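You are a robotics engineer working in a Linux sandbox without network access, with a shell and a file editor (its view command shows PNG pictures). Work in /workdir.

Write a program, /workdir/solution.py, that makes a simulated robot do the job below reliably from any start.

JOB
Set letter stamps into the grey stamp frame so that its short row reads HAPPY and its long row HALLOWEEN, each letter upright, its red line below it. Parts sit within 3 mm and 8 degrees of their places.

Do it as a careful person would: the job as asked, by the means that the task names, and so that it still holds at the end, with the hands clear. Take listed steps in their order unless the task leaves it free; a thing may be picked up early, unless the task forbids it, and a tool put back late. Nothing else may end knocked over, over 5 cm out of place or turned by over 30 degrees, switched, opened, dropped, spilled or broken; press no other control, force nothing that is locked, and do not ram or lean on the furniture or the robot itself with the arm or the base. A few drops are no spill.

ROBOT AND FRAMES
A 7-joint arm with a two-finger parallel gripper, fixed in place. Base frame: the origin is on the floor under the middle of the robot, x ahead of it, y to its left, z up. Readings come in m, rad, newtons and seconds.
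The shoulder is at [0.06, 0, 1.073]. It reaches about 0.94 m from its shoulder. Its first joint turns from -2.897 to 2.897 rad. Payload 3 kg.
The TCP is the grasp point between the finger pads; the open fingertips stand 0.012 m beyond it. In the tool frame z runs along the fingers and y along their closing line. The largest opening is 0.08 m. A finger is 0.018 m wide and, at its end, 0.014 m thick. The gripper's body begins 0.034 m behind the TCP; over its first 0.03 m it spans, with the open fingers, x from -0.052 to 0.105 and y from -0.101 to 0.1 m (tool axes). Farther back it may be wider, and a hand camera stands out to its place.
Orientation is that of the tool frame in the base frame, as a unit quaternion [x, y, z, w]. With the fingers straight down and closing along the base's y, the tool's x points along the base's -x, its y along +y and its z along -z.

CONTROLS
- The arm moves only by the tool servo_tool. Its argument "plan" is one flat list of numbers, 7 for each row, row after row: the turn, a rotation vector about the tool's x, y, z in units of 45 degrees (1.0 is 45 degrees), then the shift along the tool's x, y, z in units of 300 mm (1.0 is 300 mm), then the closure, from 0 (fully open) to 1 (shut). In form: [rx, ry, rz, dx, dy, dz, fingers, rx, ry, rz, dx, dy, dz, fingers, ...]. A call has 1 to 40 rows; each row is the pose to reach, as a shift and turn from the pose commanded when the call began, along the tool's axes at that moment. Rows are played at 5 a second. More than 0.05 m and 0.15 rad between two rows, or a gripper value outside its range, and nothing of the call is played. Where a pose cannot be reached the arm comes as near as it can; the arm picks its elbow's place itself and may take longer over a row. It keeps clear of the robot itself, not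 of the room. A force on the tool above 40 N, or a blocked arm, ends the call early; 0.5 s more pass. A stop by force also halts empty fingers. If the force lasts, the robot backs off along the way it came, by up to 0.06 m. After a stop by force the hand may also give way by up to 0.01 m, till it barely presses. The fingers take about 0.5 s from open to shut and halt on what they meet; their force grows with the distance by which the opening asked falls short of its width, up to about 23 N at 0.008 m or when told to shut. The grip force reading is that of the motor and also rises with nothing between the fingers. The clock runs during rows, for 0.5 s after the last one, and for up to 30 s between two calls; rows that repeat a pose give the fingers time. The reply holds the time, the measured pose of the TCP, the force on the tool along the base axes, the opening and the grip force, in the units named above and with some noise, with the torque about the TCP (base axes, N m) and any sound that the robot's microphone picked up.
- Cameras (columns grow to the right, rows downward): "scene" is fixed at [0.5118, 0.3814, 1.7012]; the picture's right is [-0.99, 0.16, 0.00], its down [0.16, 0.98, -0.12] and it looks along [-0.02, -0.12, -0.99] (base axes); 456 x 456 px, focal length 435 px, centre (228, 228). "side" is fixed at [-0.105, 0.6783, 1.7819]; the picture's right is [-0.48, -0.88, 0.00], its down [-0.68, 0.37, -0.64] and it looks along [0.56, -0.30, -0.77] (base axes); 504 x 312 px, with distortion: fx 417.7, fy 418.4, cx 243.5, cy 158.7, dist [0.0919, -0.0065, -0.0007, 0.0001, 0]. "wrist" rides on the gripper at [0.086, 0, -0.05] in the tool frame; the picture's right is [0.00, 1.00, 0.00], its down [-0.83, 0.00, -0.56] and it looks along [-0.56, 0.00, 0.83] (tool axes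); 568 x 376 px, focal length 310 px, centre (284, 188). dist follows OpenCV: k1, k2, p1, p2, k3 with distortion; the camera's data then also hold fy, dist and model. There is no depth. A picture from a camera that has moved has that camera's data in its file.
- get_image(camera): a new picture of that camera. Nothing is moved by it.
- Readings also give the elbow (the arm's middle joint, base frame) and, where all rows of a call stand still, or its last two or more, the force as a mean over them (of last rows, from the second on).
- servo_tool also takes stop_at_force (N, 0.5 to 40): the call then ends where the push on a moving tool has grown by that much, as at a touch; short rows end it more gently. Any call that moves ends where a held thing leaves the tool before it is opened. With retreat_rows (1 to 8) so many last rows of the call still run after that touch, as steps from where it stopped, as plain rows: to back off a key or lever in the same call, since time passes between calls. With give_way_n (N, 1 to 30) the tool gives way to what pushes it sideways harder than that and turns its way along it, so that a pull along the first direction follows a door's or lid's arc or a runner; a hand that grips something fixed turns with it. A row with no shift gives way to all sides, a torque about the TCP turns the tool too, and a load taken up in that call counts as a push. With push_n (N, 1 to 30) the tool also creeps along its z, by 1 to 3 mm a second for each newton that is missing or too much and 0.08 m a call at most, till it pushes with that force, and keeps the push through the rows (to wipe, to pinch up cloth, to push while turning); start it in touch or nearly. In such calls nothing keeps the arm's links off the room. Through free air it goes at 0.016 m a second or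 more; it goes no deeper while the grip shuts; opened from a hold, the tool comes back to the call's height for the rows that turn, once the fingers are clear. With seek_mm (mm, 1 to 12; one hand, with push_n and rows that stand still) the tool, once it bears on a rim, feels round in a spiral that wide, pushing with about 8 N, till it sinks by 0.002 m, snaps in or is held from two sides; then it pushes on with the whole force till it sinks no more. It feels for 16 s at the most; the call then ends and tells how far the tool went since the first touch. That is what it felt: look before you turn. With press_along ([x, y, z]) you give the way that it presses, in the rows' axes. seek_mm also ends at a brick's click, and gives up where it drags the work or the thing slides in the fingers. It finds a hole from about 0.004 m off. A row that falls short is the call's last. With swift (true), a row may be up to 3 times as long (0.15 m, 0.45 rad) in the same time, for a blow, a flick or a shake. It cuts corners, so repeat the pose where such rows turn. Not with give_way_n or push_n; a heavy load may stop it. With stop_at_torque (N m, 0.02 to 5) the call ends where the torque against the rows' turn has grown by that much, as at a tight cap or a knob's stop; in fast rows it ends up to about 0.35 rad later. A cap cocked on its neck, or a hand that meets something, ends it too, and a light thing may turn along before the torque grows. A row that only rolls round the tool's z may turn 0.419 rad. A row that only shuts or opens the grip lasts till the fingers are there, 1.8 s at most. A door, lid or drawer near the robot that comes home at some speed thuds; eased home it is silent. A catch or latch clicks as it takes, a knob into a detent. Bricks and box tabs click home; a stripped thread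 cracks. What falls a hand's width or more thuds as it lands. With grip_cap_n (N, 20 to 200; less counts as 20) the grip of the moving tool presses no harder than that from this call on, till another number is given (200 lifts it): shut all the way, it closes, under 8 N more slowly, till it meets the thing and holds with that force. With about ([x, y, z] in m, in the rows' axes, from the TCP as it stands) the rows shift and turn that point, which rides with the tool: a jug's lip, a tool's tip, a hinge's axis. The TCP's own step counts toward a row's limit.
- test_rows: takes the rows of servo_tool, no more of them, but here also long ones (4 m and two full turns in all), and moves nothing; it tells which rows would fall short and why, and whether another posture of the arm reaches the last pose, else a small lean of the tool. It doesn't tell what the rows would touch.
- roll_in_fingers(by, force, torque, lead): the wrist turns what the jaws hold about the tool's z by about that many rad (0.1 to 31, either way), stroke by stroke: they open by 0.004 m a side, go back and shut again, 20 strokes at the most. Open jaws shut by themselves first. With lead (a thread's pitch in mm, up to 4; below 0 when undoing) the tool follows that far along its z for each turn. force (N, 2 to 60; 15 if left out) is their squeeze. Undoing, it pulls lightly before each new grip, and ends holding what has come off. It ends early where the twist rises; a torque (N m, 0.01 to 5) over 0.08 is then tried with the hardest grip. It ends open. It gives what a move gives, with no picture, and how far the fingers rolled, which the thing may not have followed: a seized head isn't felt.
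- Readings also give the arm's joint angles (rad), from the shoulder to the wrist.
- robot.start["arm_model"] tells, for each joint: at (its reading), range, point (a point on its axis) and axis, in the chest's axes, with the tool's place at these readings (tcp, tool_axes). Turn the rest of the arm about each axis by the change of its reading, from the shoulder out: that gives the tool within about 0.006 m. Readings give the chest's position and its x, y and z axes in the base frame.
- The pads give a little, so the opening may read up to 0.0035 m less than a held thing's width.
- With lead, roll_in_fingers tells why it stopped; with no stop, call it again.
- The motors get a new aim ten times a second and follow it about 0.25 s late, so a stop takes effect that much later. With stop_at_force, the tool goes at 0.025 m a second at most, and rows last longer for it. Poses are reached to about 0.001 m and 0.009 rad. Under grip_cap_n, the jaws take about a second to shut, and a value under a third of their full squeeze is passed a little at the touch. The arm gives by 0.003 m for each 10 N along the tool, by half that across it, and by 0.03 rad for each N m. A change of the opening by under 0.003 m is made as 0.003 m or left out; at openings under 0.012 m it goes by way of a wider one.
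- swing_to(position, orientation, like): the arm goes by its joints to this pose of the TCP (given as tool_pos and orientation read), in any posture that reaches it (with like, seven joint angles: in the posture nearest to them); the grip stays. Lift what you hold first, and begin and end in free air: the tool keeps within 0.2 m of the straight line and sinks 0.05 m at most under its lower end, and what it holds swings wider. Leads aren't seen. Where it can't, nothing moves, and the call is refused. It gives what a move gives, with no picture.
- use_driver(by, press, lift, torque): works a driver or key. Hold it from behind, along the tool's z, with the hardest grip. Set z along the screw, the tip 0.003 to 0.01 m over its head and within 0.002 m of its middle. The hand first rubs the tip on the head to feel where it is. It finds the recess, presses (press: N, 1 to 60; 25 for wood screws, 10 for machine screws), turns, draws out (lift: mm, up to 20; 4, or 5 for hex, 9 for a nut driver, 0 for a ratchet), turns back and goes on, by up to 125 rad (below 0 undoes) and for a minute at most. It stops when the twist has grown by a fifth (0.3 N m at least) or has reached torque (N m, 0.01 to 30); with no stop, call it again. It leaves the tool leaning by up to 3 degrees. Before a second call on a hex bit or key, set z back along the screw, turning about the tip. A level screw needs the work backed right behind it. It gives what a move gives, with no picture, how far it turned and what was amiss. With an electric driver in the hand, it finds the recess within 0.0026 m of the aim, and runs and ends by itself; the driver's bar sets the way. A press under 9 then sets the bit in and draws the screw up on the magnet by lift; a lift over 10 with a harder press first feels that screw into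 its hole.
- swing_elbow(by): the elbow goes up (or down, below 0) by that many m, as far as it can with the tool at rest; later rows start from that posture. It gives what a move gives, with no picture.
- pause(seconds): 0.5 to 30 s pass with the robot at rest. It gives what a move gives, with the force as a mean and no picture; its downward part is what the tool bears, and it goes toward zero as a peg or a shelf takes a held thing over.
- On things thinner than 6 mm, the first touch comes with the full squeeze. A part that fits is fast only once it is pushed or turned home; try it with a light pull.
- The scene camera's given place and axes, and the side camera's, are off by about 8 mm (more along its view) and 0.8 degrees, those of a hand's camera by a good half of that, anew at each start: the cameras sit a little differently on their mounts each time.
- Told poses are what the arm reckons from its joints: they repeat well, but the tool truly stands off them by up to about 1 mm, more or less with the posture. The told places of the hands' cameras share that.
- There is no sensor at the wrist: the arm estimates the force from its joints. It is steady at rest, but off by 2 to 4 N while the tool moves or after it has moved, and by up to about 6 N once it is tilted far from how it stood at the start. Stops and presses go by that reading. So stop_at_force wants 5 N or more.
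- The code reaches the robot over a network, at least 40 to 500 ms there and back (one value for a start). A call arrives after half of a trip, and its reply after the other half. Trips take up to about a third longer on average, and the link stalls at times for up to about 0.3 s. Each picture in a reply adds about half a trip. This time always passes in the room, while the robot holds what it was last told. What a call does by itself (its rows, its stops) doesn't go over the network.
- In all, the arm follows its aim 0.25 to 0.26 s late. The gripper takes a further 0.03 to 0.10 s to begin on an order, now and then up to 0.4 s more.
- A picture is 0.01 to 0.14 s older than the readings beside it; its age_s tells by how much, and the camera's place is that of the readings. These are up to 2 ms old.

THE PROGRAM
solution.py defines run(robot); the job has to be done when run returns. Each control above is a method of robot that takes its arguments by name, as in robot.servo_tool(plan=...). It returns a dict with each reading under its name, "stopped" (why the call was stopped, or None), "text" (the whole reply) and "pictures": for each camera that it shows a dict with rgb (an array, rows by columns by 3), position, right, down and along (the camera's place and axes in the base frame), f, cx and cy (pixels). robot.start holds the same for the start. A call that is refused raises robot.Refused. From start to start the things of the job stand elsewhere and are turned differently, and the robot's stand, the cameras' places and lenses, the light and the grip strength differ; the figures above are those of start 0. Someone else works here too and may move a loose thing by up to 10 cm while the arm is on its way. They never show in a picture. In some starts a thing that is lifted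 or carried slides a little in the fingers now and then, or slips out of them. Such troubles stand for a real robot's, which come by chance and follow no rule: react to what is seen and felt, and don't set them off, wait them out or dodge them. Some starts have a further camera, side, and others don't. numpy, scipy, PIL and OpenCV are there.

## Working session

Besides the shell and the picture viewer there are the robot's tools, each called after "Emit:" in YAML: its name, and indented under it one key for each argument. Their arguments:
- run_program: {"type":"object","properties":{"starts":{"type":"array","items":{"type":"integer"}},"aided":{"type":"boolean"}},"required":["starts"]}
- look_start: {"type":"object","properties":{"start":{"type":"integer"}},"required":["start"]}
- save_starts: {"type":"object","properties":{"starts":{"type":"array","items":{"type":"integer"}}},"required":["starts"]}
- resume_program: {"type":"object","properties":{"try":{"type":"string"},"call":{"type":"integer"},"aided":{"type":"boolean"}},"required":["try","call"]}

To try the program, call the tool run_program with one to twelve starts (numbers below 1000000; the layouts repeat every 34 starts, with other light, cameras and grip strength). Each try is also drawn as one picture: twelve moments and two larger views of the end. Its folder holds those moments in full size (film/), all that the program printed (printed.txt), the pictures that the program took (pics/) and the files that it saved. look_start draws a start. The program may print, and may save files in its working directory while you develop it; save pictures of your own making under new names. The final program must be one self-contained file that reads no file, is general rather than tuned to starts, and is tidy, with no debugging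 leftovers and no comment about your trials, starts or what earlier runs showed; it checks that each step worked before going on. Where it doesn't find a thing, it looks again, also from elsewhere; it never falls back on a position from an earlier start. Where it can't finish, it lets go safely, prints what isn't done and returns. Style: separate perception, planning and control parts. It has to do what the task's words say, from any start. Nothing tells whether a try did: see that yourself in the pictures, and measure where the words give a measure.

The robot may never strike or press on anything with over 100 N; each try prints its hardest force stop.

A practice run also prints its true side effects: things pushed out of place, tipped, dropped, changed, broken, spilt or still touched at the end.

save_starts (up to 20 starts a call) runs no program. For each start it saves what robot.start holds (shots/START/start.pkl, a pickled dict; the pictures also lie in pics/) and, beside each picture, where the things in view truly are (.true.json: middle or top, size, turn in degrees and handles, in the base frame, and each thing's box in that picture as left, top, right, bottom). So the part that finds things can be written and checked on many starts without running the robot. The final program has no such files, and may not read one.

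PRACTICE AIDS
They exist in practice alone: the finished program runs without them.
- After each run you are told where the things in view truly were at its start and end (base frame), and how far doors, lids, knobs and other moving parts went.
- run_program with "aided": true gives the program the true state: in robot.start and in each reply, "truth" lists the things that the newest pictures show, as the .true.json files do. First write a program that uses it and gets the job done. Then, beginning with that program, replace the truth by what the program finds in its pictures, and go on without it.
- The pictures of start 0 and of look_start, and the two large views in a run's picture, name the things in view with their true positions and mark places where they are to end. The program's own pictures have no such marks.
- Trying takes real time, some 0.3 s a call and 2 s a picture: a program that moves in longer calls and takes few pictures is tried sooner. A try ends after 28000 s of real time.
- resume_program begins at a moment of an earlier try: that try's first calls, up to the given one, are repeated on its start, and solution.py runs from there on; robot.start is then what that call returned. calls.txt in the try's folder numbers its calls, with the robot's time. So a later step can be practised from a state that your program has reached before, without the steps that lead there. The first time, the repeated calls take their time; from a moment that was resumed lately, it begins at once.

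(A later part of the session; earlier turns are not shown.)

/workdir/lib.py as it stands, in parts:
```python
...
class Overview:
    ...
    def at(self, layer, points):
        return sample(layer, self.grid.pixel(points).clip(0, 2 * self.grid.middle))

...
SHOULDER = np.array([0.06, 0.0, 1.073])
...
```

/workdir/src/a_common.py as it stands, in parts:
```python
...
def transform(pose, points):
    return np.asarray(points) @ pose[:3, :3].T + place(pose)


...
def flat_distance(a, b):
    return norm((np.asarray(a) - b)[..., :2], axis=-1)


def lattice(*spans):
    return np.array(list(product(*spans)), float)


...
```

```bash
    axle = np.outer(np.linspace(-0.08, 0.08, 9), np.cross(UP, inward))
    wrist = transform(tool, inward * WRIST_OFFSET - UP * WRIST_TO_TCP + axle) - UP * 0.06
    load = [] if hold is None else [transform(hold, STAMP_CORNERS)]
    return np.vstack([transform(tool, np.vstack([finger_points(opening), HAND_BODY, *load])), wrist])


class Obstacles:
    """The things on the bench as boxes, leaving out the stamp that is to be handled."""

    def __init__(self, bench, handled=None):
        self.bench = bench
        boxes = [(plate.pose, plate.shape.half, 0.0, plate.shape.height) for plate in bench.plates]
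        boxes += [(stamp.pose, [HEAD / 2] * 2, HEAD / 2, HEAD + SHANK_LENGTH)
                  for stamp in bench.stamps if stamp is not handled]
        self.to_boxes = np.array([inv(pose @ make_pose(UP * (top - height / 2)))[:3]
                                  for pose, _, top, height in boxes])
        self.halves = np.array([[*half, height / 2] for _, half, _, height in boxes])

    def gap(self, points):
        """The least distance of the points from the plates and stamps."""
        local = np.tensordot(points, self.to_boxes[..., :3], (1, 2)) + self.to_boxes[..., 3]
        return box_distance(local, self.halves).min()

    def clutter_gap(self, points):
        """The least distance of the points from unknown things, whose heights are a guess."""
        beside = self.bench.overview.at(self.bench.overview.from_clutter, points)
        heights = np.interp(-beside, (15 * MM, 60 * MM), CLUTTER_HEIGHTS)
        return np.maximum(beside, points[:, 2] - self.bench.z - heights).min()

    def tightness(self, tool, opening, hold=None):
        """A cost for a pose near things: 0 with room to spare, infinite where it can't be taken."""
        if not within_reach(tool):
            return np.inf
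        points = hand_points(tool, opening, hold)
        gap = self.gap(points)
        if gap < 0.7 * MM or points[:, 2].min() < self.bench.z + 1.8 * MM:
            return np.inf
        return (1.5 * max(1 - gap / (5 * MM), 0) + max(1 - self.clutter_gap(points) / (4 * MM), 0)
                + max(1 - spare_reach(tool) / (8 * MM), 0))

    def passable(self, tool, opening, hold=None):
        points = hand_points(tool, opening, hold)
        return (points[:, 2].min() >= self.bench.z + PASSING_HEIGHT
                and min(self.gap(points), self.clutter_gap(points)) > 10 * MM)

    def above(self, tool, opening, hold=None):
        """The lowest pose straight over this one at which the hand may move sideways."""
        poses = [shifted(tool, UP * lift) for lift in np.arange(0, 0.2, 4 * MM)]
        return next((pose for pose in poses if self.passable(pose, opening, hold)), poses[-1])

    def passage(self, start, goal, opening, hold=None):
        """Poses that lead up, across as low as is safe, and down."""
        ends = [self.above(pose, opening, hold) for pose in (start, goal)]
        for z in min(end[2, 3] for end in ends) + np.arange(0, 0.15, 10 * MM):
            up, over = (raised(end, z) for end in ends)
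            across = route(up, over)
            if all(self.passable(shifted(pose, UP * MM), opening, hold) for pose in across):
                break
        return [*route(start, up, 0.03), up, *across, over, *route(over, goal, 0.02)]


EOF
cat > src/j_plan.py <<'EOF'
# ======================================================================================
# Planning: where to look from, how to grasp and where to put down
# ======================================================================================

LEAN_RANGE = np.array([-61, 39]) * DEG    # in which a stamp can be put on the table
RELEASE_OPENING = 36 * MM
SLOT_OPENING = 26 * MM


def plan_views(bench, mount, target, distance, like, count=1):
    """Poses that show the target: first one much like the pose `like`, then from other sides."""
    def effort(tool):
        return 0.25 * abs(twist_of(tool) - twist_of(like)) + abs(lean_of(tool) - lean_of(like))

    def novelty(tool):
        return min([norm(place(tool @ mount) - place(other @ mount)) for other in chosen] + [0.11])
    obstacles, chosen = Obstacles(bench), []
    heading = azimuth_of(target) + twist_of(like)
    options = [aiming_pose(mount, target, heading + twist, lean, distance)
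               for twist, lean in lattice(range(0, 360, 20), (-36, -24, -12, 0, 12)) * DEG]
    options = [tool for tool in options
               if within_reach(tool, 6 * MM) and obstacles.passable(tool, FULL_OPENING)]
    while options and len(chosen) < count:
        chosen.append(min(options, key=lambda tool: effort(tool) - 30 * novelty(tool)))
    return chosen


@dataclass
class Grasp:
    tool: np.ndarray
    opening: float
    hold: np.ndarray    # the stamp's pose in the tool frame, once the fingers have shut
    cost: float


def squared(hold):
    """A stamp's pose in the tool frame after the pads have centred it and laid it flat."""
    axis = hold[:3, np.abs(hold[1, :3]).argmax()]
    swing = Rotation.align_vectors([[0, np.sign(axis[1]), 0]], [axis])[0].as_matrix()
    return make_pose(place(hold) * [1, 0, 1], swing @ hold[:3, :3])


def upright_lean(hold):
    """The tool's lean at which the held stamp is upright."""
    return np.arctan2(-hold[0, 2], -hold[2, 2])


def resting_lean(hold):
    """The lean at which to put a held stamp down, and whether it then stands or lies."""
    for quarter in (0, 1, -1, 2):
        lean = wrap(upright_lean(hold) + quarter * np.pi / 2)
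        if LEAN_RANGE[0] - 7 * DEG < lean < LEAN_RANGE[1] + 7 * DEG:
            break
    return np.clip(lean, *LEAN_RANGE), quarter


def suits_slot(hold):
    """Whether the fingers would come beside the row, and the camera over its empty end."""
    return hold[1, 1] < -0.99 and abs(upright_lean(hold)) < 22 * DEG and hold[2, 3] > 3 * MM


def grasp_directions(bench, stamp, for_slot):
    """(cost, heading, lean, width) of the ways to take a stamp by two sides of its head."""
    free_standing = stamp.letter and bench.ground(place(stamp.pose)) == bench.z
    skews = (0, -10, 10, -20, 20, -30, 30) if free_standing else (0,)
    for axis in (*stamp.pose[:3, :2].T, *-stamp.pose[:3, :2].T):
        if abs(axis[2]) > 0.7:
            continue
        heading = np.arctan2(-axis[0], axis[1])
        for lean in np.arange(-50, 36, 5) * DEG:
            hold = inv(tool_pose(stamp.top, heading, lean)) @ stamp.pose
            put_lean, quarter = resting_lean(hold)
            askew = abs(wrap(upright_lean(hold) + quarter * np.pi / 2 - put_lean))
            detour = 0 if for_slot and suits_slot(hold) else 1.2 + 2.5 * abs(quarter) + 8 * askew
            for skew in np.array(skews) * DEG:
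                yield (detour + 1.5 * abs(lean) + 5 * abs(skew), heading + skew, lean,
                       HEAD * (np.cos(skew) + abs(np.sin(skew))))


def plan_grasp(bench, stamp, for_slot):
    """The best Grasp, or None. It favours taking a stamp straight to its slot, else standing it up."""
    obstacles, options, best = Obstacles(bench, stamp), [], None
    for cost, heading, lean, width in grasp_directions(bench, stamp, for_slot):
        centred = tool_pose(place(stamp.pose), heading, lean)
        cost += sum(1.5 * max(1 - norm(centred[:3, :3] - failed[:3, :3]) / 0.5, 0)
                    for failed in stamp.failed_grasps)
        for x, z, play in product((0, -4, 4), (5, 8, 11, 13), (10, 5)):
            options.append((cost + 0.1 * (abs(x) + z - 5) + 0.04 * (10 - play),
                            centred @ make_pose([x * MM, 0, -z * MM]), width + play * MM))
    for cost, tool, opening in sorted(options, key=lambda option: option[0]):
        if best and cost >= best.cost:
            break
        cost += obstacles.tightness(tool, opening)
        if cost < (best.cost if best else np.inf):
            best = Grasp(tool, opening, squared(inv(tool) @ stamp.pose), cost)
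    return best


def choose_stamp(bench, slot):
    """The stamp to handle next for a slot: one in its way, its own, a fallen one, or a neighbour."""
    def wanted(stamp):
        return stamp.letter == TEXT[slot]
    loose = [stamp for stamp in bench.loose_stamps() if stamp.letter in TEXT]
    in_the_way = [stamp for stamp in loose if bench.frame.outside(place(stamp.pose)) < 0
                  or flat_distance(place(stamp.pose), bench.frame.sockets[slot]) < 2 * HEAD]
    due = in_the_way or list(filter(wanted, loose)) or [s for s in loose if not s.letter]
    neighbours = [other for stamp in due for other in bench.stamps_near(stamp.top, 2.5 * HEAD)
                  if other.letter in TEXT and other not in due]
    for stamps in (due, neighbours):
        plans = [(stamp, plan_grasp(bench, stamp, wanted(stamp))) for stamp in stamps]
        plans = [(stamp, grasp) for stamp, grasp in plans if grasp]
        if plans:
            return min(plans, key=lambda plan: plan[1].cost)
    return None, None


def resting_pose(bench, hold, spot, heading):
    """The tool pose at which the held stamp rests on the table with its head over the spot."""
    tool = tool_pose((0, 0, 0), heading, resting_lean(hold)[0])
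    lowest = transform(tool @ hold, STAMP_CORNERS)[:, 2].min()
    return shifted(tool, np.r_[spot[:2] - place(tool @ hold)[:2], bench.z - lowest])


def plan_rests(bench, hold, start):
    """Open places (spot, heading) to put a held stamp where it is easy to take again, best first."""
    obstacles, overview = Obstacles(bench), bench.overview
    room = np.minimum(overview.openness, overview.from_front - 25 * MM)[::12, ::12]
    spots = overview.grid.points[::12, ::12][room > 25 * MM]
    costs = (flat_distance(spots, place(start)) + flat_distance(spots, place(bench.frame.pose))
             - 8 * np.minimum(room[room > 25 * MM], 55 * MM))
    twists = sorted(np.array([-90, 0, 90, 180]) * DEG, key=lambda t: abs(t - twist_of(start)))
    for spot in spots[np.argsort(costs)]:
        if not 0.38 < flat_distance(spot, SHOULDER) < 0.77 or obstacles.gap(spot[None]) < 30 * MM:
            continue
        for heading in azimuth_of(spot) + np.array(twists):
            tool = resting_pose(bench, hold, spot, heading)
            poses = [tool]
            if resting_lean(hold)[1]:
                shank = -(tool @ hold)[:3, 2]
                poses.append(tool_pose(spot + UP * HEAD, np.arctan2(shank[1], shank[0]), 30 * DEG))
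            if all(obstacles.tightness(pose, RELEASE_OPENING) == 0 for pose in poses):
                yield spot, heading
                break


EOF
cat > src/m_control.py <<'EOF'
# ======================================================================================
# Control
# ======================================================================================

MOST_ROWS = 40
TOUCH_FORCE = 6.0


class Setback(Exception):
    """A step didn't go as planned, and the job has to take stock before it goes on."""


class Arm:
    """The robot's controls in terms of poses and openings."""

    def __init__(self, robot):
        self.robot = robot
        self.reading = robot.start
        self.aim = self.pose    # the pose that the arm was last told to take
        self.asked_opening = self.opening
        self.told_mount = inv(self.pose) @ told_pose(self.picture("wrist"))
        self.corrections = {"wrist": np.eye(4), "scene": np.eye(4)}

    @property
    def pose(self):
        rotation = Rotation.from_quat(self.reading["orientation"]).as_matrix()
        return make_pose(self.reading["tool_pos"], rotation)

    @property
    def opening(self):
        return self.reading["opening"]

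    @property
    def mount(self):
        """The hand camera's pose in the tool frame."""
        return self.told_mount @ self.corrections["wrist"]

    def picture(self, camera):
        return self.robot.get_image(camera=camera)["pictures"][camera]

    def view(self, camera):
        return View(self.picture(camera), self.corrections[camera])

    def hide_fingers(self, view):
        for side in (-1, 1):
            finger = [[x, side * (self.opening / 2 + y), z] for x in (-10 * MM, 10 * MM)
                      for y, z in np.array([[0, 12], [15, 12], [0, -12], [28, -40]]) * MM]
            view.hide(transform(self.pose, finger), 4)
        return view

    def look(self):
        return self.hide_fingers(self.view("wrist"))

    def rows(self, poses):
        closure = np.clip(1 - self.asked_opening / FULL_OPENING, 0, 1)
        steps = [motion_vector(inv(self.aim) @ pose) for pose in poses]
        return np.ravel([[*step[3:] / (45 * DEG), *step[:3] / 0.3, closure]
                         for step in steps]).tolist()

    def can_reach(self, goal):
        poses = route(self.aim, goal)[::-2][:MOST_ROWS][::-1]
        try:
            reply = self.robot.test_rows(plan=self.rows(poses))
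        except self.robot.Refused:
            return False
        return "row" not in str(reply.get("would fall short", ""))

    def follow(self, poses, **options):
        """Goes through the poses. Tells whether it arrived without a stop."""
        for first in range(0, len(poses), MOST_ROWS):
            part = poses[first:first + MOST_ROWS]
            try:
                self.reading = self.robot.servo_tool(plan=self.rows(part), **options)
            except self.robot.Refused as refusal:
                raise Setback(f"a move was refused ({refusal})") from refusal
            miss = motion_vector(inv(part[-1]) @ self.pose)
            if self.reading["stopped"] or norm(miss[:3]) > 4 * MM or norm(miss[3:]) > 3 * DEG:
                self.aim = self.pose
                return False
            # A small miss is mostly friction in the joints, which the next move doesn't inherit.
            self.aim = part[-1] @ small_motion(miss * np.clip(norm(miss[:3]) / (1.5 * MM), 0.3, 1))
        return True

    def move(self, poses):
        if not self.follow(poses):
            raise Setback(f"a move ended early ({self.reading['stopped'] or 'out of reach'})")

    def lower(self, goal, touches=(0.0,), force=TOUCH_FORCE):
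        """Feels its way down to the goal, slowly near the heights over it where it may touch.

        Gives the height over the goal at which it ended.
        """
        height = self.aim[2, 3] - goal[2, 3]
        poses = route(self.aim, shifted(goal, UP * height), 4 * MM)
        poses.append(poses[-1])
        while height > 0:
            near = any(-2 * MM < height - touch < 6 * MM for touch in touches)
            height = max(height - (1.5 if near else 4) * MM, 0)
            poses.append(shifted(goal, UP * height))
        self.follow(poses, stop_at_force=force)
        return self.pose[2, 3] - goal[2, 3]

    def rise(self, height):
        self.move(route(self.aim, shifted(self.aim, UP * height), 0.02))

    def grip(self, opening):
        self.asked_opening = opening
        self.follow([self.aim] * 3)


EOF
cat > src/p_job.py <<'EOF'
# ======================================================================================
# The job
# ======================================================================================

# (twist, lean, distance, place along the frame) of the views that calibrate the hand camera
CALIBRATION_VIEWS = [(0, 0, 0.25, 0), (-90, 0, 0.24, -0.03), (-90, -20, 0.22, 0.05),
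                     (0, 10, 0.21, 0.07), (0, -10, 0.21, -0.07), (90, 15, 0.2, 0.04),
                     (90, -20, 0.22, -0.04), (180, 0, 0.22, 0)]
LOOKING_DISTANCE = 0.2
STEPS_PER_SLOT = 10
ROUNDS = 3
# offsets along and across the row, in mm, at which a stamp is tried on its socket
NUDGES = [(0, 0), (0, 0), (1.5, 0), (-1.5, 0), (0, 1.5), (0, -1.5), (3, 0), (-3, 0)]


class Job:
    def __init__(self, robot):
        self.arm = Arm(robot)
        self.safe_height = self.arm.pose[2, 3]
        self.bench = None
        self.hold = None        # the held stamp's pose in the tool frame
        self.last_seen = []     # places where stamps went missing
        self.written_off = 0    # stamps that a full search didn't find

    # ---- moving --------------------------------------------------------------------------

    def travel(self, goal, opening=None):
        """Goes to the goal over the things on the table, changing the opening once it is clear."""
        arm, obstacles = self.arm, Obstacles(self.bench)
        if opening is not None and abs(opening - arm.asked_opening) > MM:
            if not obstacles.passable(arm.aim, arm.opening):
                arm.move(route(arm.aim, obstacles.above(arm.aim, FULL_OPENING), 0.02))
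            arm.asked_opening = opening
        arm.move(obstacles.passage(arm.aim, goal, max(arm.opening, arm.asked_opening), self.hold))

    def parked_views(self):
        """Scene pictures with the arm out of the way, to one side and to the other."""
        arm = self.arm
        middle = azimuth_of(transform(arm.view("scene").pose, UP))
        side = 1 if azimuth_of(place(arm.aim)) > middle else -1
        for azimuth in middle + np.array([side, -side]) * 55 * DEG:
            up = raised(arm.aim, self.safe_height)
            up = shifted(up, (place(up) - SHOULDER) * [1, 1, 0] * 2 * min(spare_reach(up), 0))
            parked = tool_pose(around_shoulder(azimuth, 0.4, self.safe_height), azimuth)
            arm.move(route(arm.aim, up) + route(up, parked))
            yield arm.view("scene")

    # ---- looking -------------------------------------------------------------------------

    def get_bearings(self):
        """Finds the frame, calibrates both cameras on it and takes stock of the table."""
        self.arm.asked_opening = FULL_OPENING
        for view in chain([self.arm.view("scene")], self.parked_views(), self.parked_views()):
            found = plates_in_overview(view, FRAME, np.arange(0.6, 0.95, 0.08), 3, 0.6)
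            views = self.calibrate(frame_in_overview(view, found[0].pose)) if found else None
            if views:
                break
        else:
            raise Setback("the stamp frame was not found")
        self.take_overview()
        for view in views[::2]:
            self.bench.note_faces(view, place(self.bench.frame.pose), 0.2)

    def calibrate(self, frame):
        """Looks at the frame from all sides. Gives the views if they agree on where it is."""
        arm, views, poses = self.arm, [], []
        for twist, lean, distance, along in CALIBRATION_VIEWS:
            goal = aiming_pose(arm.mount, transform(frame, [along, 0, 0]),
                               azimuth_of(place(frame)) + twist * DEG, lean * DEG, distance)
            if not within_reach(goal, 6 * MM) or not arm.follow(route(arm.aim, goal)):
                continue
            view = arm.look()
            pose = frame_near(view, frame, 40 * MM)
            if pose is not None:
                views.append(view)
                poses.append(pose)
                frame = poses[0]
        if len(views) < 5:
            return None
        correction, frame = calibrate_camera(views, poses)
        if min(fit_frame(view, frame, MM)[1] for view in views) < 0.4:
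            return None
        arm.corrections["wrist"] = correction
        self.bench = Bench(frame)
        self.safe_height = self.bench.z + 0.24
        return views

    def take_overview(self):
        bench, overviews = self.bench, []
        for view in self.parked_views():
            score, plate = search_plate_near(view, bench.frame, 50 * MM)
            if bench.overview is None and score > 0.6:
                error = bench.frame.pose @ inv(frame_in_overview(view, plate.pose))
                view.correction = inv(view.told) @ error @ view.pose
            overviews.append(Overview(view, bench.frame))
        bench.overview = best = max(overviews, key=lambda overview: overview.bare.sum())
        self.arm.corrections["scene"] = best.view.correction
        bench.forget([stamp for stamp in bench.stamps
                      if best.at(best.openness, place(stamp.pose)) > HEAD / 2])

    def look_at(self, point, count=1, distance=LOOKING_DISTANCE):
        """Views of a place on the table from as many sides."""
        arm, views = self.arm, []
        like = tool_pose(place(arm.aim), heading_of(arm.aim), -12 * DEG)
        target = np.r_[point[:2], self.bench.z + HEAD]
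        for pose in plan_views(self.bench, arm.mount, target, distance, like, count):
            self.travel(pose, FULL_OPENING if self.hold is None else None)
            views.append(arm.look())
        return views

    def survey(self, points):
        """Reads the standing stamps at these places."""
        points = sorted(points, key=azimuth_of)
        while points:
            group = [point for point in points if flat_distance(point, points[0]) < 0.13]
            middle = (np.min(group, axis=0) + np.max(group, axis=0)) / 2
            points = points[1:]
            for view in self.look_at(middle):
                self.bench.note_faces(view, middle, 0.17)
                points = [point for point in points if not self.bench.stamps_near(point, HEAD)
                          and not view.shows_well(np.r_[point[:2], self.bench.z + 2 * HEAD])]

    def examine(self, point, half=60 * MM):
        """Finds out afresh what stands or lies round a place."""
        bench, views = self.bench, self.look_at(point, 3)
        if not views:
            return
        seen = [stamp for view in views for stamp in bench.note_faces(view, point, 0.14)]
        gone = [stamp for stamp in bench.stamps_near(point, half) if stamp not in seen]
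        bench.forget([stamp for stamp in gone if bench.slot_of(stamp) is None])
        for tilts in ((0, 90), (0, 90), (-70, -55, -40, -20, 20, 40)):
            if bench.missing() <= 0:
                break
            for view in views:
                bench.hide_stamps(view)
            pose = find_fallen(views, point, half, bench.ground, tilts)
            if pose is not None:
                bench.stamps.append(Stamp(pose))

    def search(self):
        """Looks further and further afield till all stamps are accounted for."""
        bench = self.bench

        def complete():
            return bench.missing() <= self.written_off

        def new_leads():
            return [lead for lead in bench.overview.leads if not bench.stamps_near(lead, 16 * MM)
                    and flat_distance(lead, SHOULDER) < 0.95]
        while self.last_seen and not complete():
            self.examine(self.last_seen.pop())
        self.last_seen = []
        if complete():
            return
        if self.surveyed:
            self.take_overview()
        self.surveyed = True
        self.survey(new_leads() + [s for rack in bench.overview.racks for s in rack.sockets])
        for point in new_leads() + search_raster(bench):
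            if complete():
                return
            self.examine(point)
        self.written_off = max(bench.missing(), 0)

    def track_frame(self, view):
        """Keeps up with the frame. Tells whether the view showed it where it was believed to be."""
        bench = self.bench
        bench.hide_stamps(view)
        pose, share = fit_frame(view, bench.frame.pose)
        if share > 0.45:
            bench.move_frame(pose)
        else:
            self.find_frame()
        return share > 0.45

    def find_frame(self):
        """Takes the frame's pose anew from overhead, in case that it has been moved."""
        bench = self.bench
        for distance, half in ((0.3, 0.14), (0.22, 0.02)):
            poses = [frame_near(view, bench.frame.pose, half)
                     for view in self.look_at(place(bench.frame.pose), 2, distance)]
            poses = [pose for pose in poses if pose is not None]
            if not poses:
                raise Setback("the frame is not where it was")
            bench.move_frame(poses[-1])

    def check_hold(self):
        """Measures how the stamp sits in the fingers. Gives the view of what lies beyond them."""
        view = self.arm.view("wrist")
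        self.hold = measure_hold(view, self.arm.pose, self.hold)
        view.hide(transform(self.arm.pose @ self.hold, STAMP_CORNERS), 4)
        return self.arm.hide_fingers(view)

    def check_frame(self):
        """Reads the stamps in the frame afresh."""
        bench, seen = self.bench, []
        for slot in (6, 2, 12):
            for view in self.look_at(bench.frame.sockets[slot], distance=0.18):
                seen += bench.note_faces(view, bench.frame.sockets[slot], 0.09)
                self.track_frame(view)
        unseen = [stamp for stamp in bench.stamps
                  if bench.slot_of(stamp) is not None and stamp not in seen]
        self.last_seen += [stamp.top for stamp in unseen]
        bench.forget(unseen)

    # ---- handling ------------------------------------------------------------------------

    def lose(self, stamp, why):
        self.bench.forget([stamp])
        self.last_seen.append(stamp.top)
        raise Setback(why)

    def sight(self, stamp):
        """Reads a standing stamp from where the hand is. Gives the view and the face's place."""
        view = self.arm.look()
        if stamp not in self.bench.note_faces(view, stamp.top, 0.07):
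            self.lose(stamp, f"the {stamp.letter} is not where it stood")
        return view, stamp.top

    def approach(self, stamp, grasp, slot):
        """Brings the open fingers just over a standing stamp by sight. Gives the final Grasp."""
        arm, bench = self.arm, self.bench
        for pose in plan_views(bench, arm.mount, stamp.top, 0.14, grasp.tool):
            self.travel(pose, grasp.opening)
        first = self.sight(stamp)
        grasp, planned = plan_grasp(bench, stamp, stamp.letter == TEXT[slot]), stamp.pose
        if grasp is None:
            raise Setback(f"there is no room to take the {stamp.letter}")
        close = shifted(grasp.tool, UP * 24 * MM)
        self.travel(close, grasp.opening)
        if lean_of(close) < 12 * DEG:
            top = triangulate([first, self.sight(stamp)])
            if norm(top - first[1]) > 9 * MM or abs(yaw_of(inv(planned) @ stamp.pose)) > 4 * DEG:
                raise Setback(f"the {stamp.letter} has shifted")
            stamp.pose = shifted(planned, top - first[1])
            grasp.tool = shifted(grasp.tool, top - first[1])
        return grasp

    def take(self, stamp, grasp, slot):
        arm = self.arm
        try:
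            if not arm.can_reach(grasp.tool):
                raise Setback("a grasp is out of reach")
            if stamp.letter:
                grasp = self.approach(stamp, grasp, slot)
            else:
                self.travel(Obstacles(self.bench).above(grasp.tool, grasp.opening), grasp.opening)
            if arm.lower(grasp.tool, touches=() if stamp.letter else (0,)) > 3 * MM:
                raise Setback("the hand met something on its way down")
        except Setback:
            stamp.failed_grasps.append(grasp.tool)
            raise
        arm.grip(0)
        if not 0.85 * HEAD < arm.opening < grasp.opening - 2 * MM:
            arm.grip(grasp.opening)
            self.lose(stamp, "the fingers did not get hold of a stamp's head")
        self.hold = squared(inv(arm.pose) @ stamp.pose)
        self.bench.forget([stamp])

    def insert(self, slot):
        """Tries the held stamp on its socket, and lets go if it goes home. Tells whether it did."""
        arm, bench = self.arm, self.bench
        for nudge in NUDGES:
            seated = bench.slot_pose(slot) @ inv(self.hold)
            self.travel(Obstacles(bench).above(seated, arm.opening, self.hold))
            if not self.track_frame(self.check_hold()):
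                continue
            if not suits_slot(self.hold):
                break
            pressed = bench.slot_pose(slot) @ make_pose(np.r_[nudge, -1.5] * MM) @ inv(self.hold)
            short = arm.lower(pressed, touches=(MM, SHANK_LENGTH))
            if 3 * MM < short < SHANK_LENGTH - 2 * MM:
                short = arm.lower(pressed, touches=(MM, short), force=2 * TOUCH_FORCE)
            if short < 3.5 * MM:
                self.release(SLOT_OPENING)
                return True
        return False

    def release(self, opening):
        self.last_seen.append(place(self.arm.pose @ self.hold))
        self.arm.grip(opening)
        self.hold = None

    def confirm(self, slot):
        """Lifts the hand off a stamp that was just set, and reads it where it sits."""
        self.arm.rise(70 * MM)
        view = self.arm.look()
        self.bench.note_faces(view, self.bench.frame.sockets[slot], 0.8 * HEAD)
        self.track_frame(view)

    def set_down(self):
        """Puts the held stamp on an open part of the table, upright if the hold allows it."""
        arm, bench = self.arm, self.bench
        for spot, heading in islice(plan_rests(bench, self.hold, arm.aim), 12):
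            rest = resting_pose(bench, self.hold, spot, heading)
            if not arm.can_reach(rest):
                continue
            self.travel(Obstacles(bench).above(rest, arm.opening, self.hold))
            bench.note_faces(self.check_hold(), spot, 0.1)
            rest = resting_pose(bench, self.hold, spot, heading)
            if Obstacles(bench).gap(hand_points(rest, RELEASE_OPENING, self.hold)) < 2 * MM:
                continue
            if arm.lower(shifted(rest, -UP * 1.5 * MM), touches=(MM,)) < 7 * MM:
                self.release(RELEASE_OPENING)
                return spot
        raise Setback("no place was found to put a stamp down")

    # ---- the whole -----------------------------------------------------------------------

    def advance(self, slot):
        """Handles one stamp for the sake of a slot. Tells whether there was one to handle."""
        if self.hold is None:
            stamp, grasp = choose_stamp(self.bench, slot)
            if stamp is None:
                return False
            self.take(stamp, grasp, slot)
            if stamp.letter == TEXT[slot] and suits_slot(self.hold) and self.insert(slot):
                self.confirm(slot)
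                return True
        self.survey([self.set_down()])
        return True

    def take_stock(self):
        """After a setback, finds out whether a stamp that was held is still in the fingers."""
        if self.hold is not None:
            self.arm.grip(0)
            if self.arm.opening < HEAD / 2:
                self.release(SLOT_OPENING)

    def fill(self, slot):
        for _ in range(STEPS_PER_SLOT):
            try:
                if self.hold is None:
                    self.search()
                if slot not in self.bench.open_slots() or not self.advance(slot):
                    return
            except Setback as setback:
                print(f"At letter {slot + 1} ({TEXT[slot]}): {setback}.")
                self.take_stock()

    def do(self):
        self.surveyed = False
        self.get_bearings()
        for _ in range(ROUNDS):
            for slot in self.bench.open_slots():
                self.fill(slot)
            self.check_frame()
            if not self.bench.open_slots():
                break

    def withdraw(self):
        """Puts down what is still held and lifts the hand clear."""
        if self.hold is not None:
            self.set_down()
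        self.arm.follow(route(self.arm.aim, raised(self.arm.aim, self.safe_height)))

    def report(self):
        slots = self.bench.open_slots() if self.bench else range(len(TEXT))
        if not slots:
            print(f"Done: the frame reads {SHORT_WORD} / {LONG_WORD}.")
        for slot in slots:
            word, first = (SHORT_WORD, 0) if slot < len(SHORT_WORD) else (LONG_WORD, len(SHORT_WORD))
            print(f"Not done: letter {slot - first + 1} ({TEXT[slot]}) of {word} is not set.")


def run(robot):
    job = Job(robot)
    for step in (job.do, job.withdraw):
        try:
            step()
        except Setback as setback:
            print(f"Stopped: {setback}.")
    job.report()
EOF
python3 - <<'EOF'
s=open('/workdir/src/a_common.py').read()
s=s.replace("from itertools import product","from itertools import chain, islice, product")
open('/workdir/src/a_common.py','w').write(s)
s=open('/workdir/src/b_view.py').read()
s=s.replace('''    def hide(self''','''    def shows_well(self, point):
        """Whether a stamp's face at this point could be read."""
        around = point + lattice((-HEAD, HEAD), (-HEAD, HEAD), [0])
        return self.sees(around).all() and self.resolution(make_pose(point)).min() > 1.1

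    def hide(self''')
open('/workdir/src/b_view.py','w').write(s)
s=open('/workdir/src/c_plates.py').read()
s=s.replace('''def calibrate_camera''','''def frame_in_overview(view, rough):
    return fit_frame(view, fit_frame(view, rough, 12 * MM)[0], 12 * MM)[0]


def frame_near(view, expected, half):
    """The frame's pose within `half` of the expected one in a view from close by, or None."""
    yaws = yaw_of(expected) + np.arange(-48, 49, 8) * DEG
    for _, plate in search_plates(view, FRAME, place(expected), half, yaws, 4 * MM):
        pose = search_plate_near(view, plate, 10 * MM)[1].pose
        pose, share = fit_frame(view, fit_frame(view, pose, 8 * MM)[0])
        if share > 0.3:
            return pose
    return None


def calibrate_camera''')
open('/workdir/src/c_plates.py','w').write(s)
EOF
cat > devtail.py <<'EOF'


# ---- development tracing (not part of the final program) ----
import time as _time, pickle as _pickle, traceback as _tb
_run=run
def run(robot):
    out=open('trace.txt','w'); S=dict(n=0,truth=[],job=None)
    def log(*a):
        out.write('%d %.0fs '%(S['n'],S.get('clock',0))+' '.join(str(x) for x in a)+'\n'); out.flush()
    def mm(p): return np.round(np.asarray(p)*1000,1).tolist()
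    def ts(t): return 'r%.3f tw%.0f ln%.0f z%.4f sp%.0f'%(flat_distance(place(t),SHOULDER),twist_of(t)/DEG,lean_of(t)/DEG,t[2,3],spare_reach(t)*1000)
    def hs(h): return '%s p%.1f'%(mm(place(h)),upright_lean(h)/DEG)
    class R:
        Refused=robot.Refused; start=robot.start
        def __getattr__(s,k):
            def f(**kw):
                r=getattr(robot,k)(**kw); S['n']+=1; S['clock']=r.get('clock',S.get('clock',0))
                if r.get('truth'): S['truth']=r['truth']
                if k=='servo_tool' and ((r['stopped'] and 'stop_at_force' not in kw) or any(w in r['text'] for w in ('thud','reach','40 N','left','blocked'))): log('  REPLY',r['text'][:200].replace('\n',' | '),'...',r['text'][-120:].replace('\n',' | '))
                if k=='test_rows' and 'would fall short' in r and 'row' in str(r['would fall short']): log('  TEST',r['text'][:300].replace('\n',' | '))
                return r
            return f
    def wrapm(owner,name,after=None,before=None):
        g=globals(); f=getattr(owner,name) if owner else g[name]
        def w(*a,**k):
            if before: log(name,before(*a,**k))
            t=_time.process_time(); r=f(*a,**k); T[name]=T.get(name,0)+_time.process_time()-t
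            if after: log(' ',name,'->',after(r,*a,**k))
            return r
        setattr(owner,name,w) if owner else g.__setitem__(name,w)
    T={}
    def tr(p):
        c=[t for t in S['truth'] if 'letter' in t['name'] and flat_distance(t['centre'],p)<.03]
        return [(t['name'][7],t['centre'],t['yaw'],t['tilt']) for t in c]
    wrapm(Job,'calibrate',lambda r,j,f:(S.__setitem__('job',j),r and len(r),mm(motion_vector(j.arm.corrections['wrist'])),j.bench and mm(place(j.bench.frame.pose)),np.save('corr.npy',j.arm.corrections['wrist']))[1:4])
    wrapm(Job,'take_overview',lambda r,j:(len(j.bench.overview.racks),len(j.bench.overview.leads)))
    wrapm(Job,'survey',lambda r,j,p:(''.join(sorted(s.letter or '?' for s in j.bench.stamps)),j.bench.missing()))
    wrapm(Job,'examine',lambda r,j,p,*a:(mm(p),''.join(sorted(s.letter or '?' for s in j.bench.stamps)),j.bench.missing(),[(t['name'][7],t['centre'],t['yaw'],t['tilt']) for t in S['truth'] if t.get('tilt')]))
    wrapm(Job,'take',lambda r,j,s,g,k:('open',j.arm.opening,hs(j.hold),mm(place(s.pose)),round(yaw_of(s.pose)/DEG,1),tr(place(s.pose))),lambda j,s,g,k:'slot %d %s %s op%.0f cost %.2f %s'%(k,s.letter or '?',ts(g.tool),g.opening*1000,g.cost,hs(g.hold)))
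    wrapm(Job,'insert',lambda r,j,k:r)
    wrapm(Job,'set_down',lambda r,j:ts(j.arm.pose))
    wrapm(Job,'find_frame',None,lambda j:'')
    wrapm(Job,'check_frame',lambda r,j:j.bench.open_slots())
    wrapm(Job,'confirm',lambda r,j,k:[(s.letter,mm(motion_vector(inv(j.bench.slot_pose(k))@s.pose))) for s in j.bench.stamps_near(j.bench.frame.sockets[k],.012)])
    wrapm(Arm,'lower',lambda r,a,*x,**k:('%.1f'%(r*1000),bool(a.reading['stopped']),a.reading['force']))
    wrapm(Bench,'move_frame',None,lambda b,p:(mm(motion_vector(inv(b.frame.pose)@p)[[0,1,2,5]]),'share %.2f'%S['share']))
    ff=fit_frame; fs=fit_stamp; S['fits']=[]
    def ff2(*a):
        r=ff(*a); S['share']=r[1]; return r
    def fs2(*a):
        r=fs(*a); S['fits']=S['fits'][-1:]+[r]; return r
    globals().update(fit_frame=ff2,fit_stamp=fs2)
    wrapm(None,'measure_hold',lambda r,v,t,e:(['%s f%.2f'%(hs(inv(t)@p),f) for p,f in S['fits']],'SLID' if np.allclose(t@r,S['fits'][1][0]) else '',[(mm(transform(inv(t),c[1])),c[3]) for c in tr(place(t)) if c[1][2]>.78]))
    wrapm(None,'find_fallen',lambda r,*a:(a[-1],'%.2f'%S['fits'][-1][1],mm(place(S['fits'][-1][0])),S['fits'][-1][0][:3,2].round(2)))
    for n in ('plan_grasp','plan_views','find_faces'): wrapm(None,n)
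    wrapm(Obstacles,'passage')
    import builtins
    globals()['print']=lambda *a:(builtins.print('[%d]'%S['n'],*a),log('PRINT',*a))
    t0=_time.time()
    try: _run(R())
    except Exception: log(_tb.format_exc()); raise
    finally: log('times',{k:round(v,1) for k,v in T.items()},'cpu %.0f real %.0f'%(_time.process_time(),_time.time()-t0))
EOF
cat > build.sh <<'EOF'
cat src/[a-y]_*.py > lib.py
if [ "$1" = final ]; then cp lib.py solution.py; else cat lib.py devtail.py > solution.py; fi
python3 -c "import solution"
EOF
sh build.sh; python3 -m pyflakes lib.py 2>&1 | head; wc -l lib.py
```

```text
[[ 0.47  0.05  1.   -0.    1.    0.    0.  ]
 [ 0.04  0.38  1.03  0.    1.   -0.   -0.  ]
 [ 0.11  0.38  1.01  0.    1.    0.    0.  ]
 [ 0.43  0.04  1.06  0.    1.    0.    0.  ]
 [ 0.41  0.38  1.02  0.    1.    0.    0.  ]
 [ 0.35  0.44  1.04  0.    1.   -0.    0.  ]
 [ 0.07  0.46  1.06  0.    1.    0.    0.  ]
 [ 0.36  0.15  1.06  0.    1.    0.    0.  ]
 [ 0.38  0.3   1.01 -0.    1.    0.    0.  ]
 [ 0.39  0.09  1.07  0.    1.    0.    0.  ]
 [ 0.44  0.28  1.    0.    1.    0.    0.  ]
 [ 0.2   0.38  1.03 -0.    1.   -0.    0.  ]]
python3.13: No module named pyflakes
1694 lib.py
```

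Emit:
run_program:
  starts: [0]
  aided: true

```text
start 0: the program crashed; ended at 58 s after 31 calls; force stops 0; side effects: none; picture: runs/009_start0/film.png
truly, at the start (base frame, m): stamp frame middle [0.582, 0.427, 0.748], turned -44.0 degrees; letter h stamp middle [0.657, 0.528, 0.757], turned -95.0 degrees; letter a stamp middle [0.626, 0.614, 0.757], turned -35.0 degrees; letter p stamp middle [0.536, 0.323, 0.757], turned 8.0 degrees; letter p stamp middle [0.734, 0.151, 0.764], turned -45.0 degrees; letter y stamp middle [0.575, 0.265, 0.757], turned -100.0 degrees; letter h stamp middle [0.454, 0.387, 0.757], turned -63.0 degrees; letter a stamp middle [0.683, 0.475, 0.757], turned 37.0 degrees; letter l stamp middle [0.338, 0.387, 0.757], turned -117.0 degrees; letter l stamp middle [0.767, 0.185, 0.764], turned -45.0 degrees; letter o stamp middle [0.395, 0.557, 0.764], turned -45.0 degrees; letter w stamp middle [0.608, 0.098, 0.757], turned -75.0 degrees; letter e stamp middle [0.327, 0.445, 0.757], turned -4.0 degrees; letter e stamp middle [0.826, 0.285, 0.757], turned -61.0 degrees; letter n stamp middle [0.734, 0.218, 0.764], turned 135.0 degrees; letter s stamp middle [0.701, 0.185, 0.764], turned -45.0 degrees
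truly, at the end (base frame, m): stamp frame middle [0.582, 0.427, 0.748], turned -44.0 degrees; letter h stamp middle [0.657, 0.528, 0.757], turned -95.0 degrees; letter a stamp middle [0.626, 0.614, 0.757], turned -35.0 degrees; letter p stamp middle [0.536, 0.323, 0.757], turned 8.0 degrees; letter p stamp middle [0.734, 0.151, 0.764], turned -45.0 degrees; letter y stamp middle [0.575, 0.265, 0.757], turned -100.0 degrees; letter h stamp middle [0.454, 0.387, 0.757], turned -63.0 degrees; letter a stamp middle [0.683, 0.475, 0.757], turned 37.0 degrees; letter l stamp middle [0.338, 0.387, 0.757], turned -117.0 degrees; letter l stamp middle [0.767, 0.185, 0.764], turned -45.0 degrees; letter o stamp middle [0.395, 0.557, 0.764], turned -45.0 degrees; letter w stamp middle [0.608, 0.098, 0.757], turned -75.0 degrees; letter e stamp middle [0.327, 0.445, 0.757], turned -4.0 degrees; letter e stamp middle [0.826, 0.285, 0.757], turned -61.0 degrees; letter n stamp middle [0.734, 0.218, 0.764], turned 135.0 degrees; letter t stamp middle [0.361, 0.524, 0.764], turned -45.0 degrees
Traceback (most recent call last):
  File "solution.py", line 1754, in run
    try: _run(R())
         ~~~~^^^^^
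  File "solution.py", line 1691, in run
    step()
    ~~~~^^
  File "solution.py", line 1667, in do
    self.fill(slot)
    ~~~~~~~~~^^^^^^
  File "solution.py", line 1655, in fill
    self.search()
    ~~~~~~~~~~~^^
  File "solution.py", line 1480, in search
    for point in new_leads() + search_raster(bench):
                               ^^^^^^^^^^^^^
NameError: name 'search_raster' is not defined. Did you mean: 'search_plates'?
```

```bash
cd /workdir; python3 - <<'EOF'
s=open('/workdir/src/j_plan.py').read()
s=s.replace('''@dataclass
class Grasp:''','''def search_raster(bench):
    """Places that cover the table within reach, from the frame outward."""
    overview = bench.overview
    offsets = sorted(lattice(range(-5, 6), range(-3, 4), [0]) * 0.1, key=lambda p: norm(p * [1, 2, 0]))
    return [point for point in transform(bench.frame.pose, offsets)
            if flat_distance(point, SHOULDER) < 0.92 and overview.at(overview.from_front, point) > 0
            and overview.at(overview.from_clutter, point) > -0.08]


@dataclass
class Grasp:''')
open('/workdir/src/j_plan.py','w').write(s)
EOF
sh build.sh; cat runs/009_start0/trace.txt | head -5
```

```text
18 25s   calibrate -> (8, [-9.7, 0.5, 0.6, -6.9, -0.4, 1.7], [581.3, 427.8, 754.1])
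23 35s   take_overview -> (2, 10)
31 58s   survey -> ('AABEEHHLLNOPPRSTWY', 0)
31 58s Traceback (most recent call last):
  File "solution.py", line 1754, in run
```

Emit:
run_program:
  starts: [0]
  aided: true

```text
start 0: the program ran to its end; ended at 450 s after 271 calls; force stops 0; side effects: none; picture: runs/010_start0/film.png
truly, at the start (base frame, m): stamp frame middle [0.582, 0.427, 0.748], turned -44.0 degrees; letter h stamp middle [0.657, 0.528, 0.757], turned -95.0 degrees; letter a stamp middle [0.626, 0.614, 0.757], turned -35.0 degrees; letter p stamp middle [0.536, 0.323, 0.757], turned 8.0 degrees; letter p stamp middle [0.734, 0.151, 0.764], turned -45.0 degrees; letter y stamp middle [0.575, 0.265, 0.757], turned -100.0 degrees; letter h stamp middle [0.454, 0.387, 0.757], turned -63.0 degrees; letter a stamp middle [0.683, 0.475, 0.757], turned 37.0 degrees; letter l stamp middle [0.338, 0.387, 0.757], turned -117.0 degrees; letter l stamp middle [0.767, 0.185, 0.764], turned -45.0 degrees; letter o stamp middle [0.395, 0.557, 0.764], turned -45.0 degrees; letter w stamp middle [0.608, 0.098, 0.757], turned -75.0 degrees; letter e stamp middle [0.327, 0.445, 0.757], turned -4.0 degrees; letter e stamp middle [0.826, 0.285, 0.757], turned -61.0 degrees; letter n stamp middle [0.734, 0.218, 0.764], turned 135.0 degrees; letter s stamp middle [0.701, 0.185, 0.764], turned -45.0 degrees
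truly, at the end (base frame, m): stamp frame middle [0.583, 0.428, 0.748], turned -45.0 degrees; letter h stamp middle [0.492, 0.49, 0.758], turned -44.0 degrees; letter a stamp middle [0.511, 0.471, 0.758], turned -45.0 degrees; letter p stamp middle [0.602, 0.448, 0.758], turned -45.0 degrees; letter p stamp middle [0.622, 0.429, 0.758], turned -45.0 degrees; letter y stamp middle [0.641, 0.41, 0.758], turned -44.0 degrees; letter h stamp middle [0.564, 0.486, 0.758], turned -45.0 degrees; letter a stamp middle [0.583, 0.467, 0.758], turned -45.0 degrees; letter l stamp middle [0.53, 0.452, 0.758], turned -44.0 degrees; letter l stamp middle [0.55, 0.433, 0.758], turned -45.0 degrees; letter o stamp middle [0.569, 0.414, 0.758], turned -45.0 degrees; letter w stamp middle [0.588, 0.395, 0.758], turned -45.0 degrees; letter e stamp middle [0.607, 0.376, 0.758], turned -45.0 degrees; letter e stamp middle [0.627, 0.357, 0.758], turned -45.0 degrees; letter n stamp middle [0.646, 0.338, 0.758], turned -44.0 degrees; letter s stamp middle [0.701, 0.185, 0.764], turned -45.0 degrees
[234] At letter 14 (N): a grasp is out of reach.
[235] At letter 14 (N): a grasp is out of reach.
[236] At letter 14 (N): a grasp is out of reach.
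[271] Done: the frame reads HAPPY / HALLOWEEN.
```

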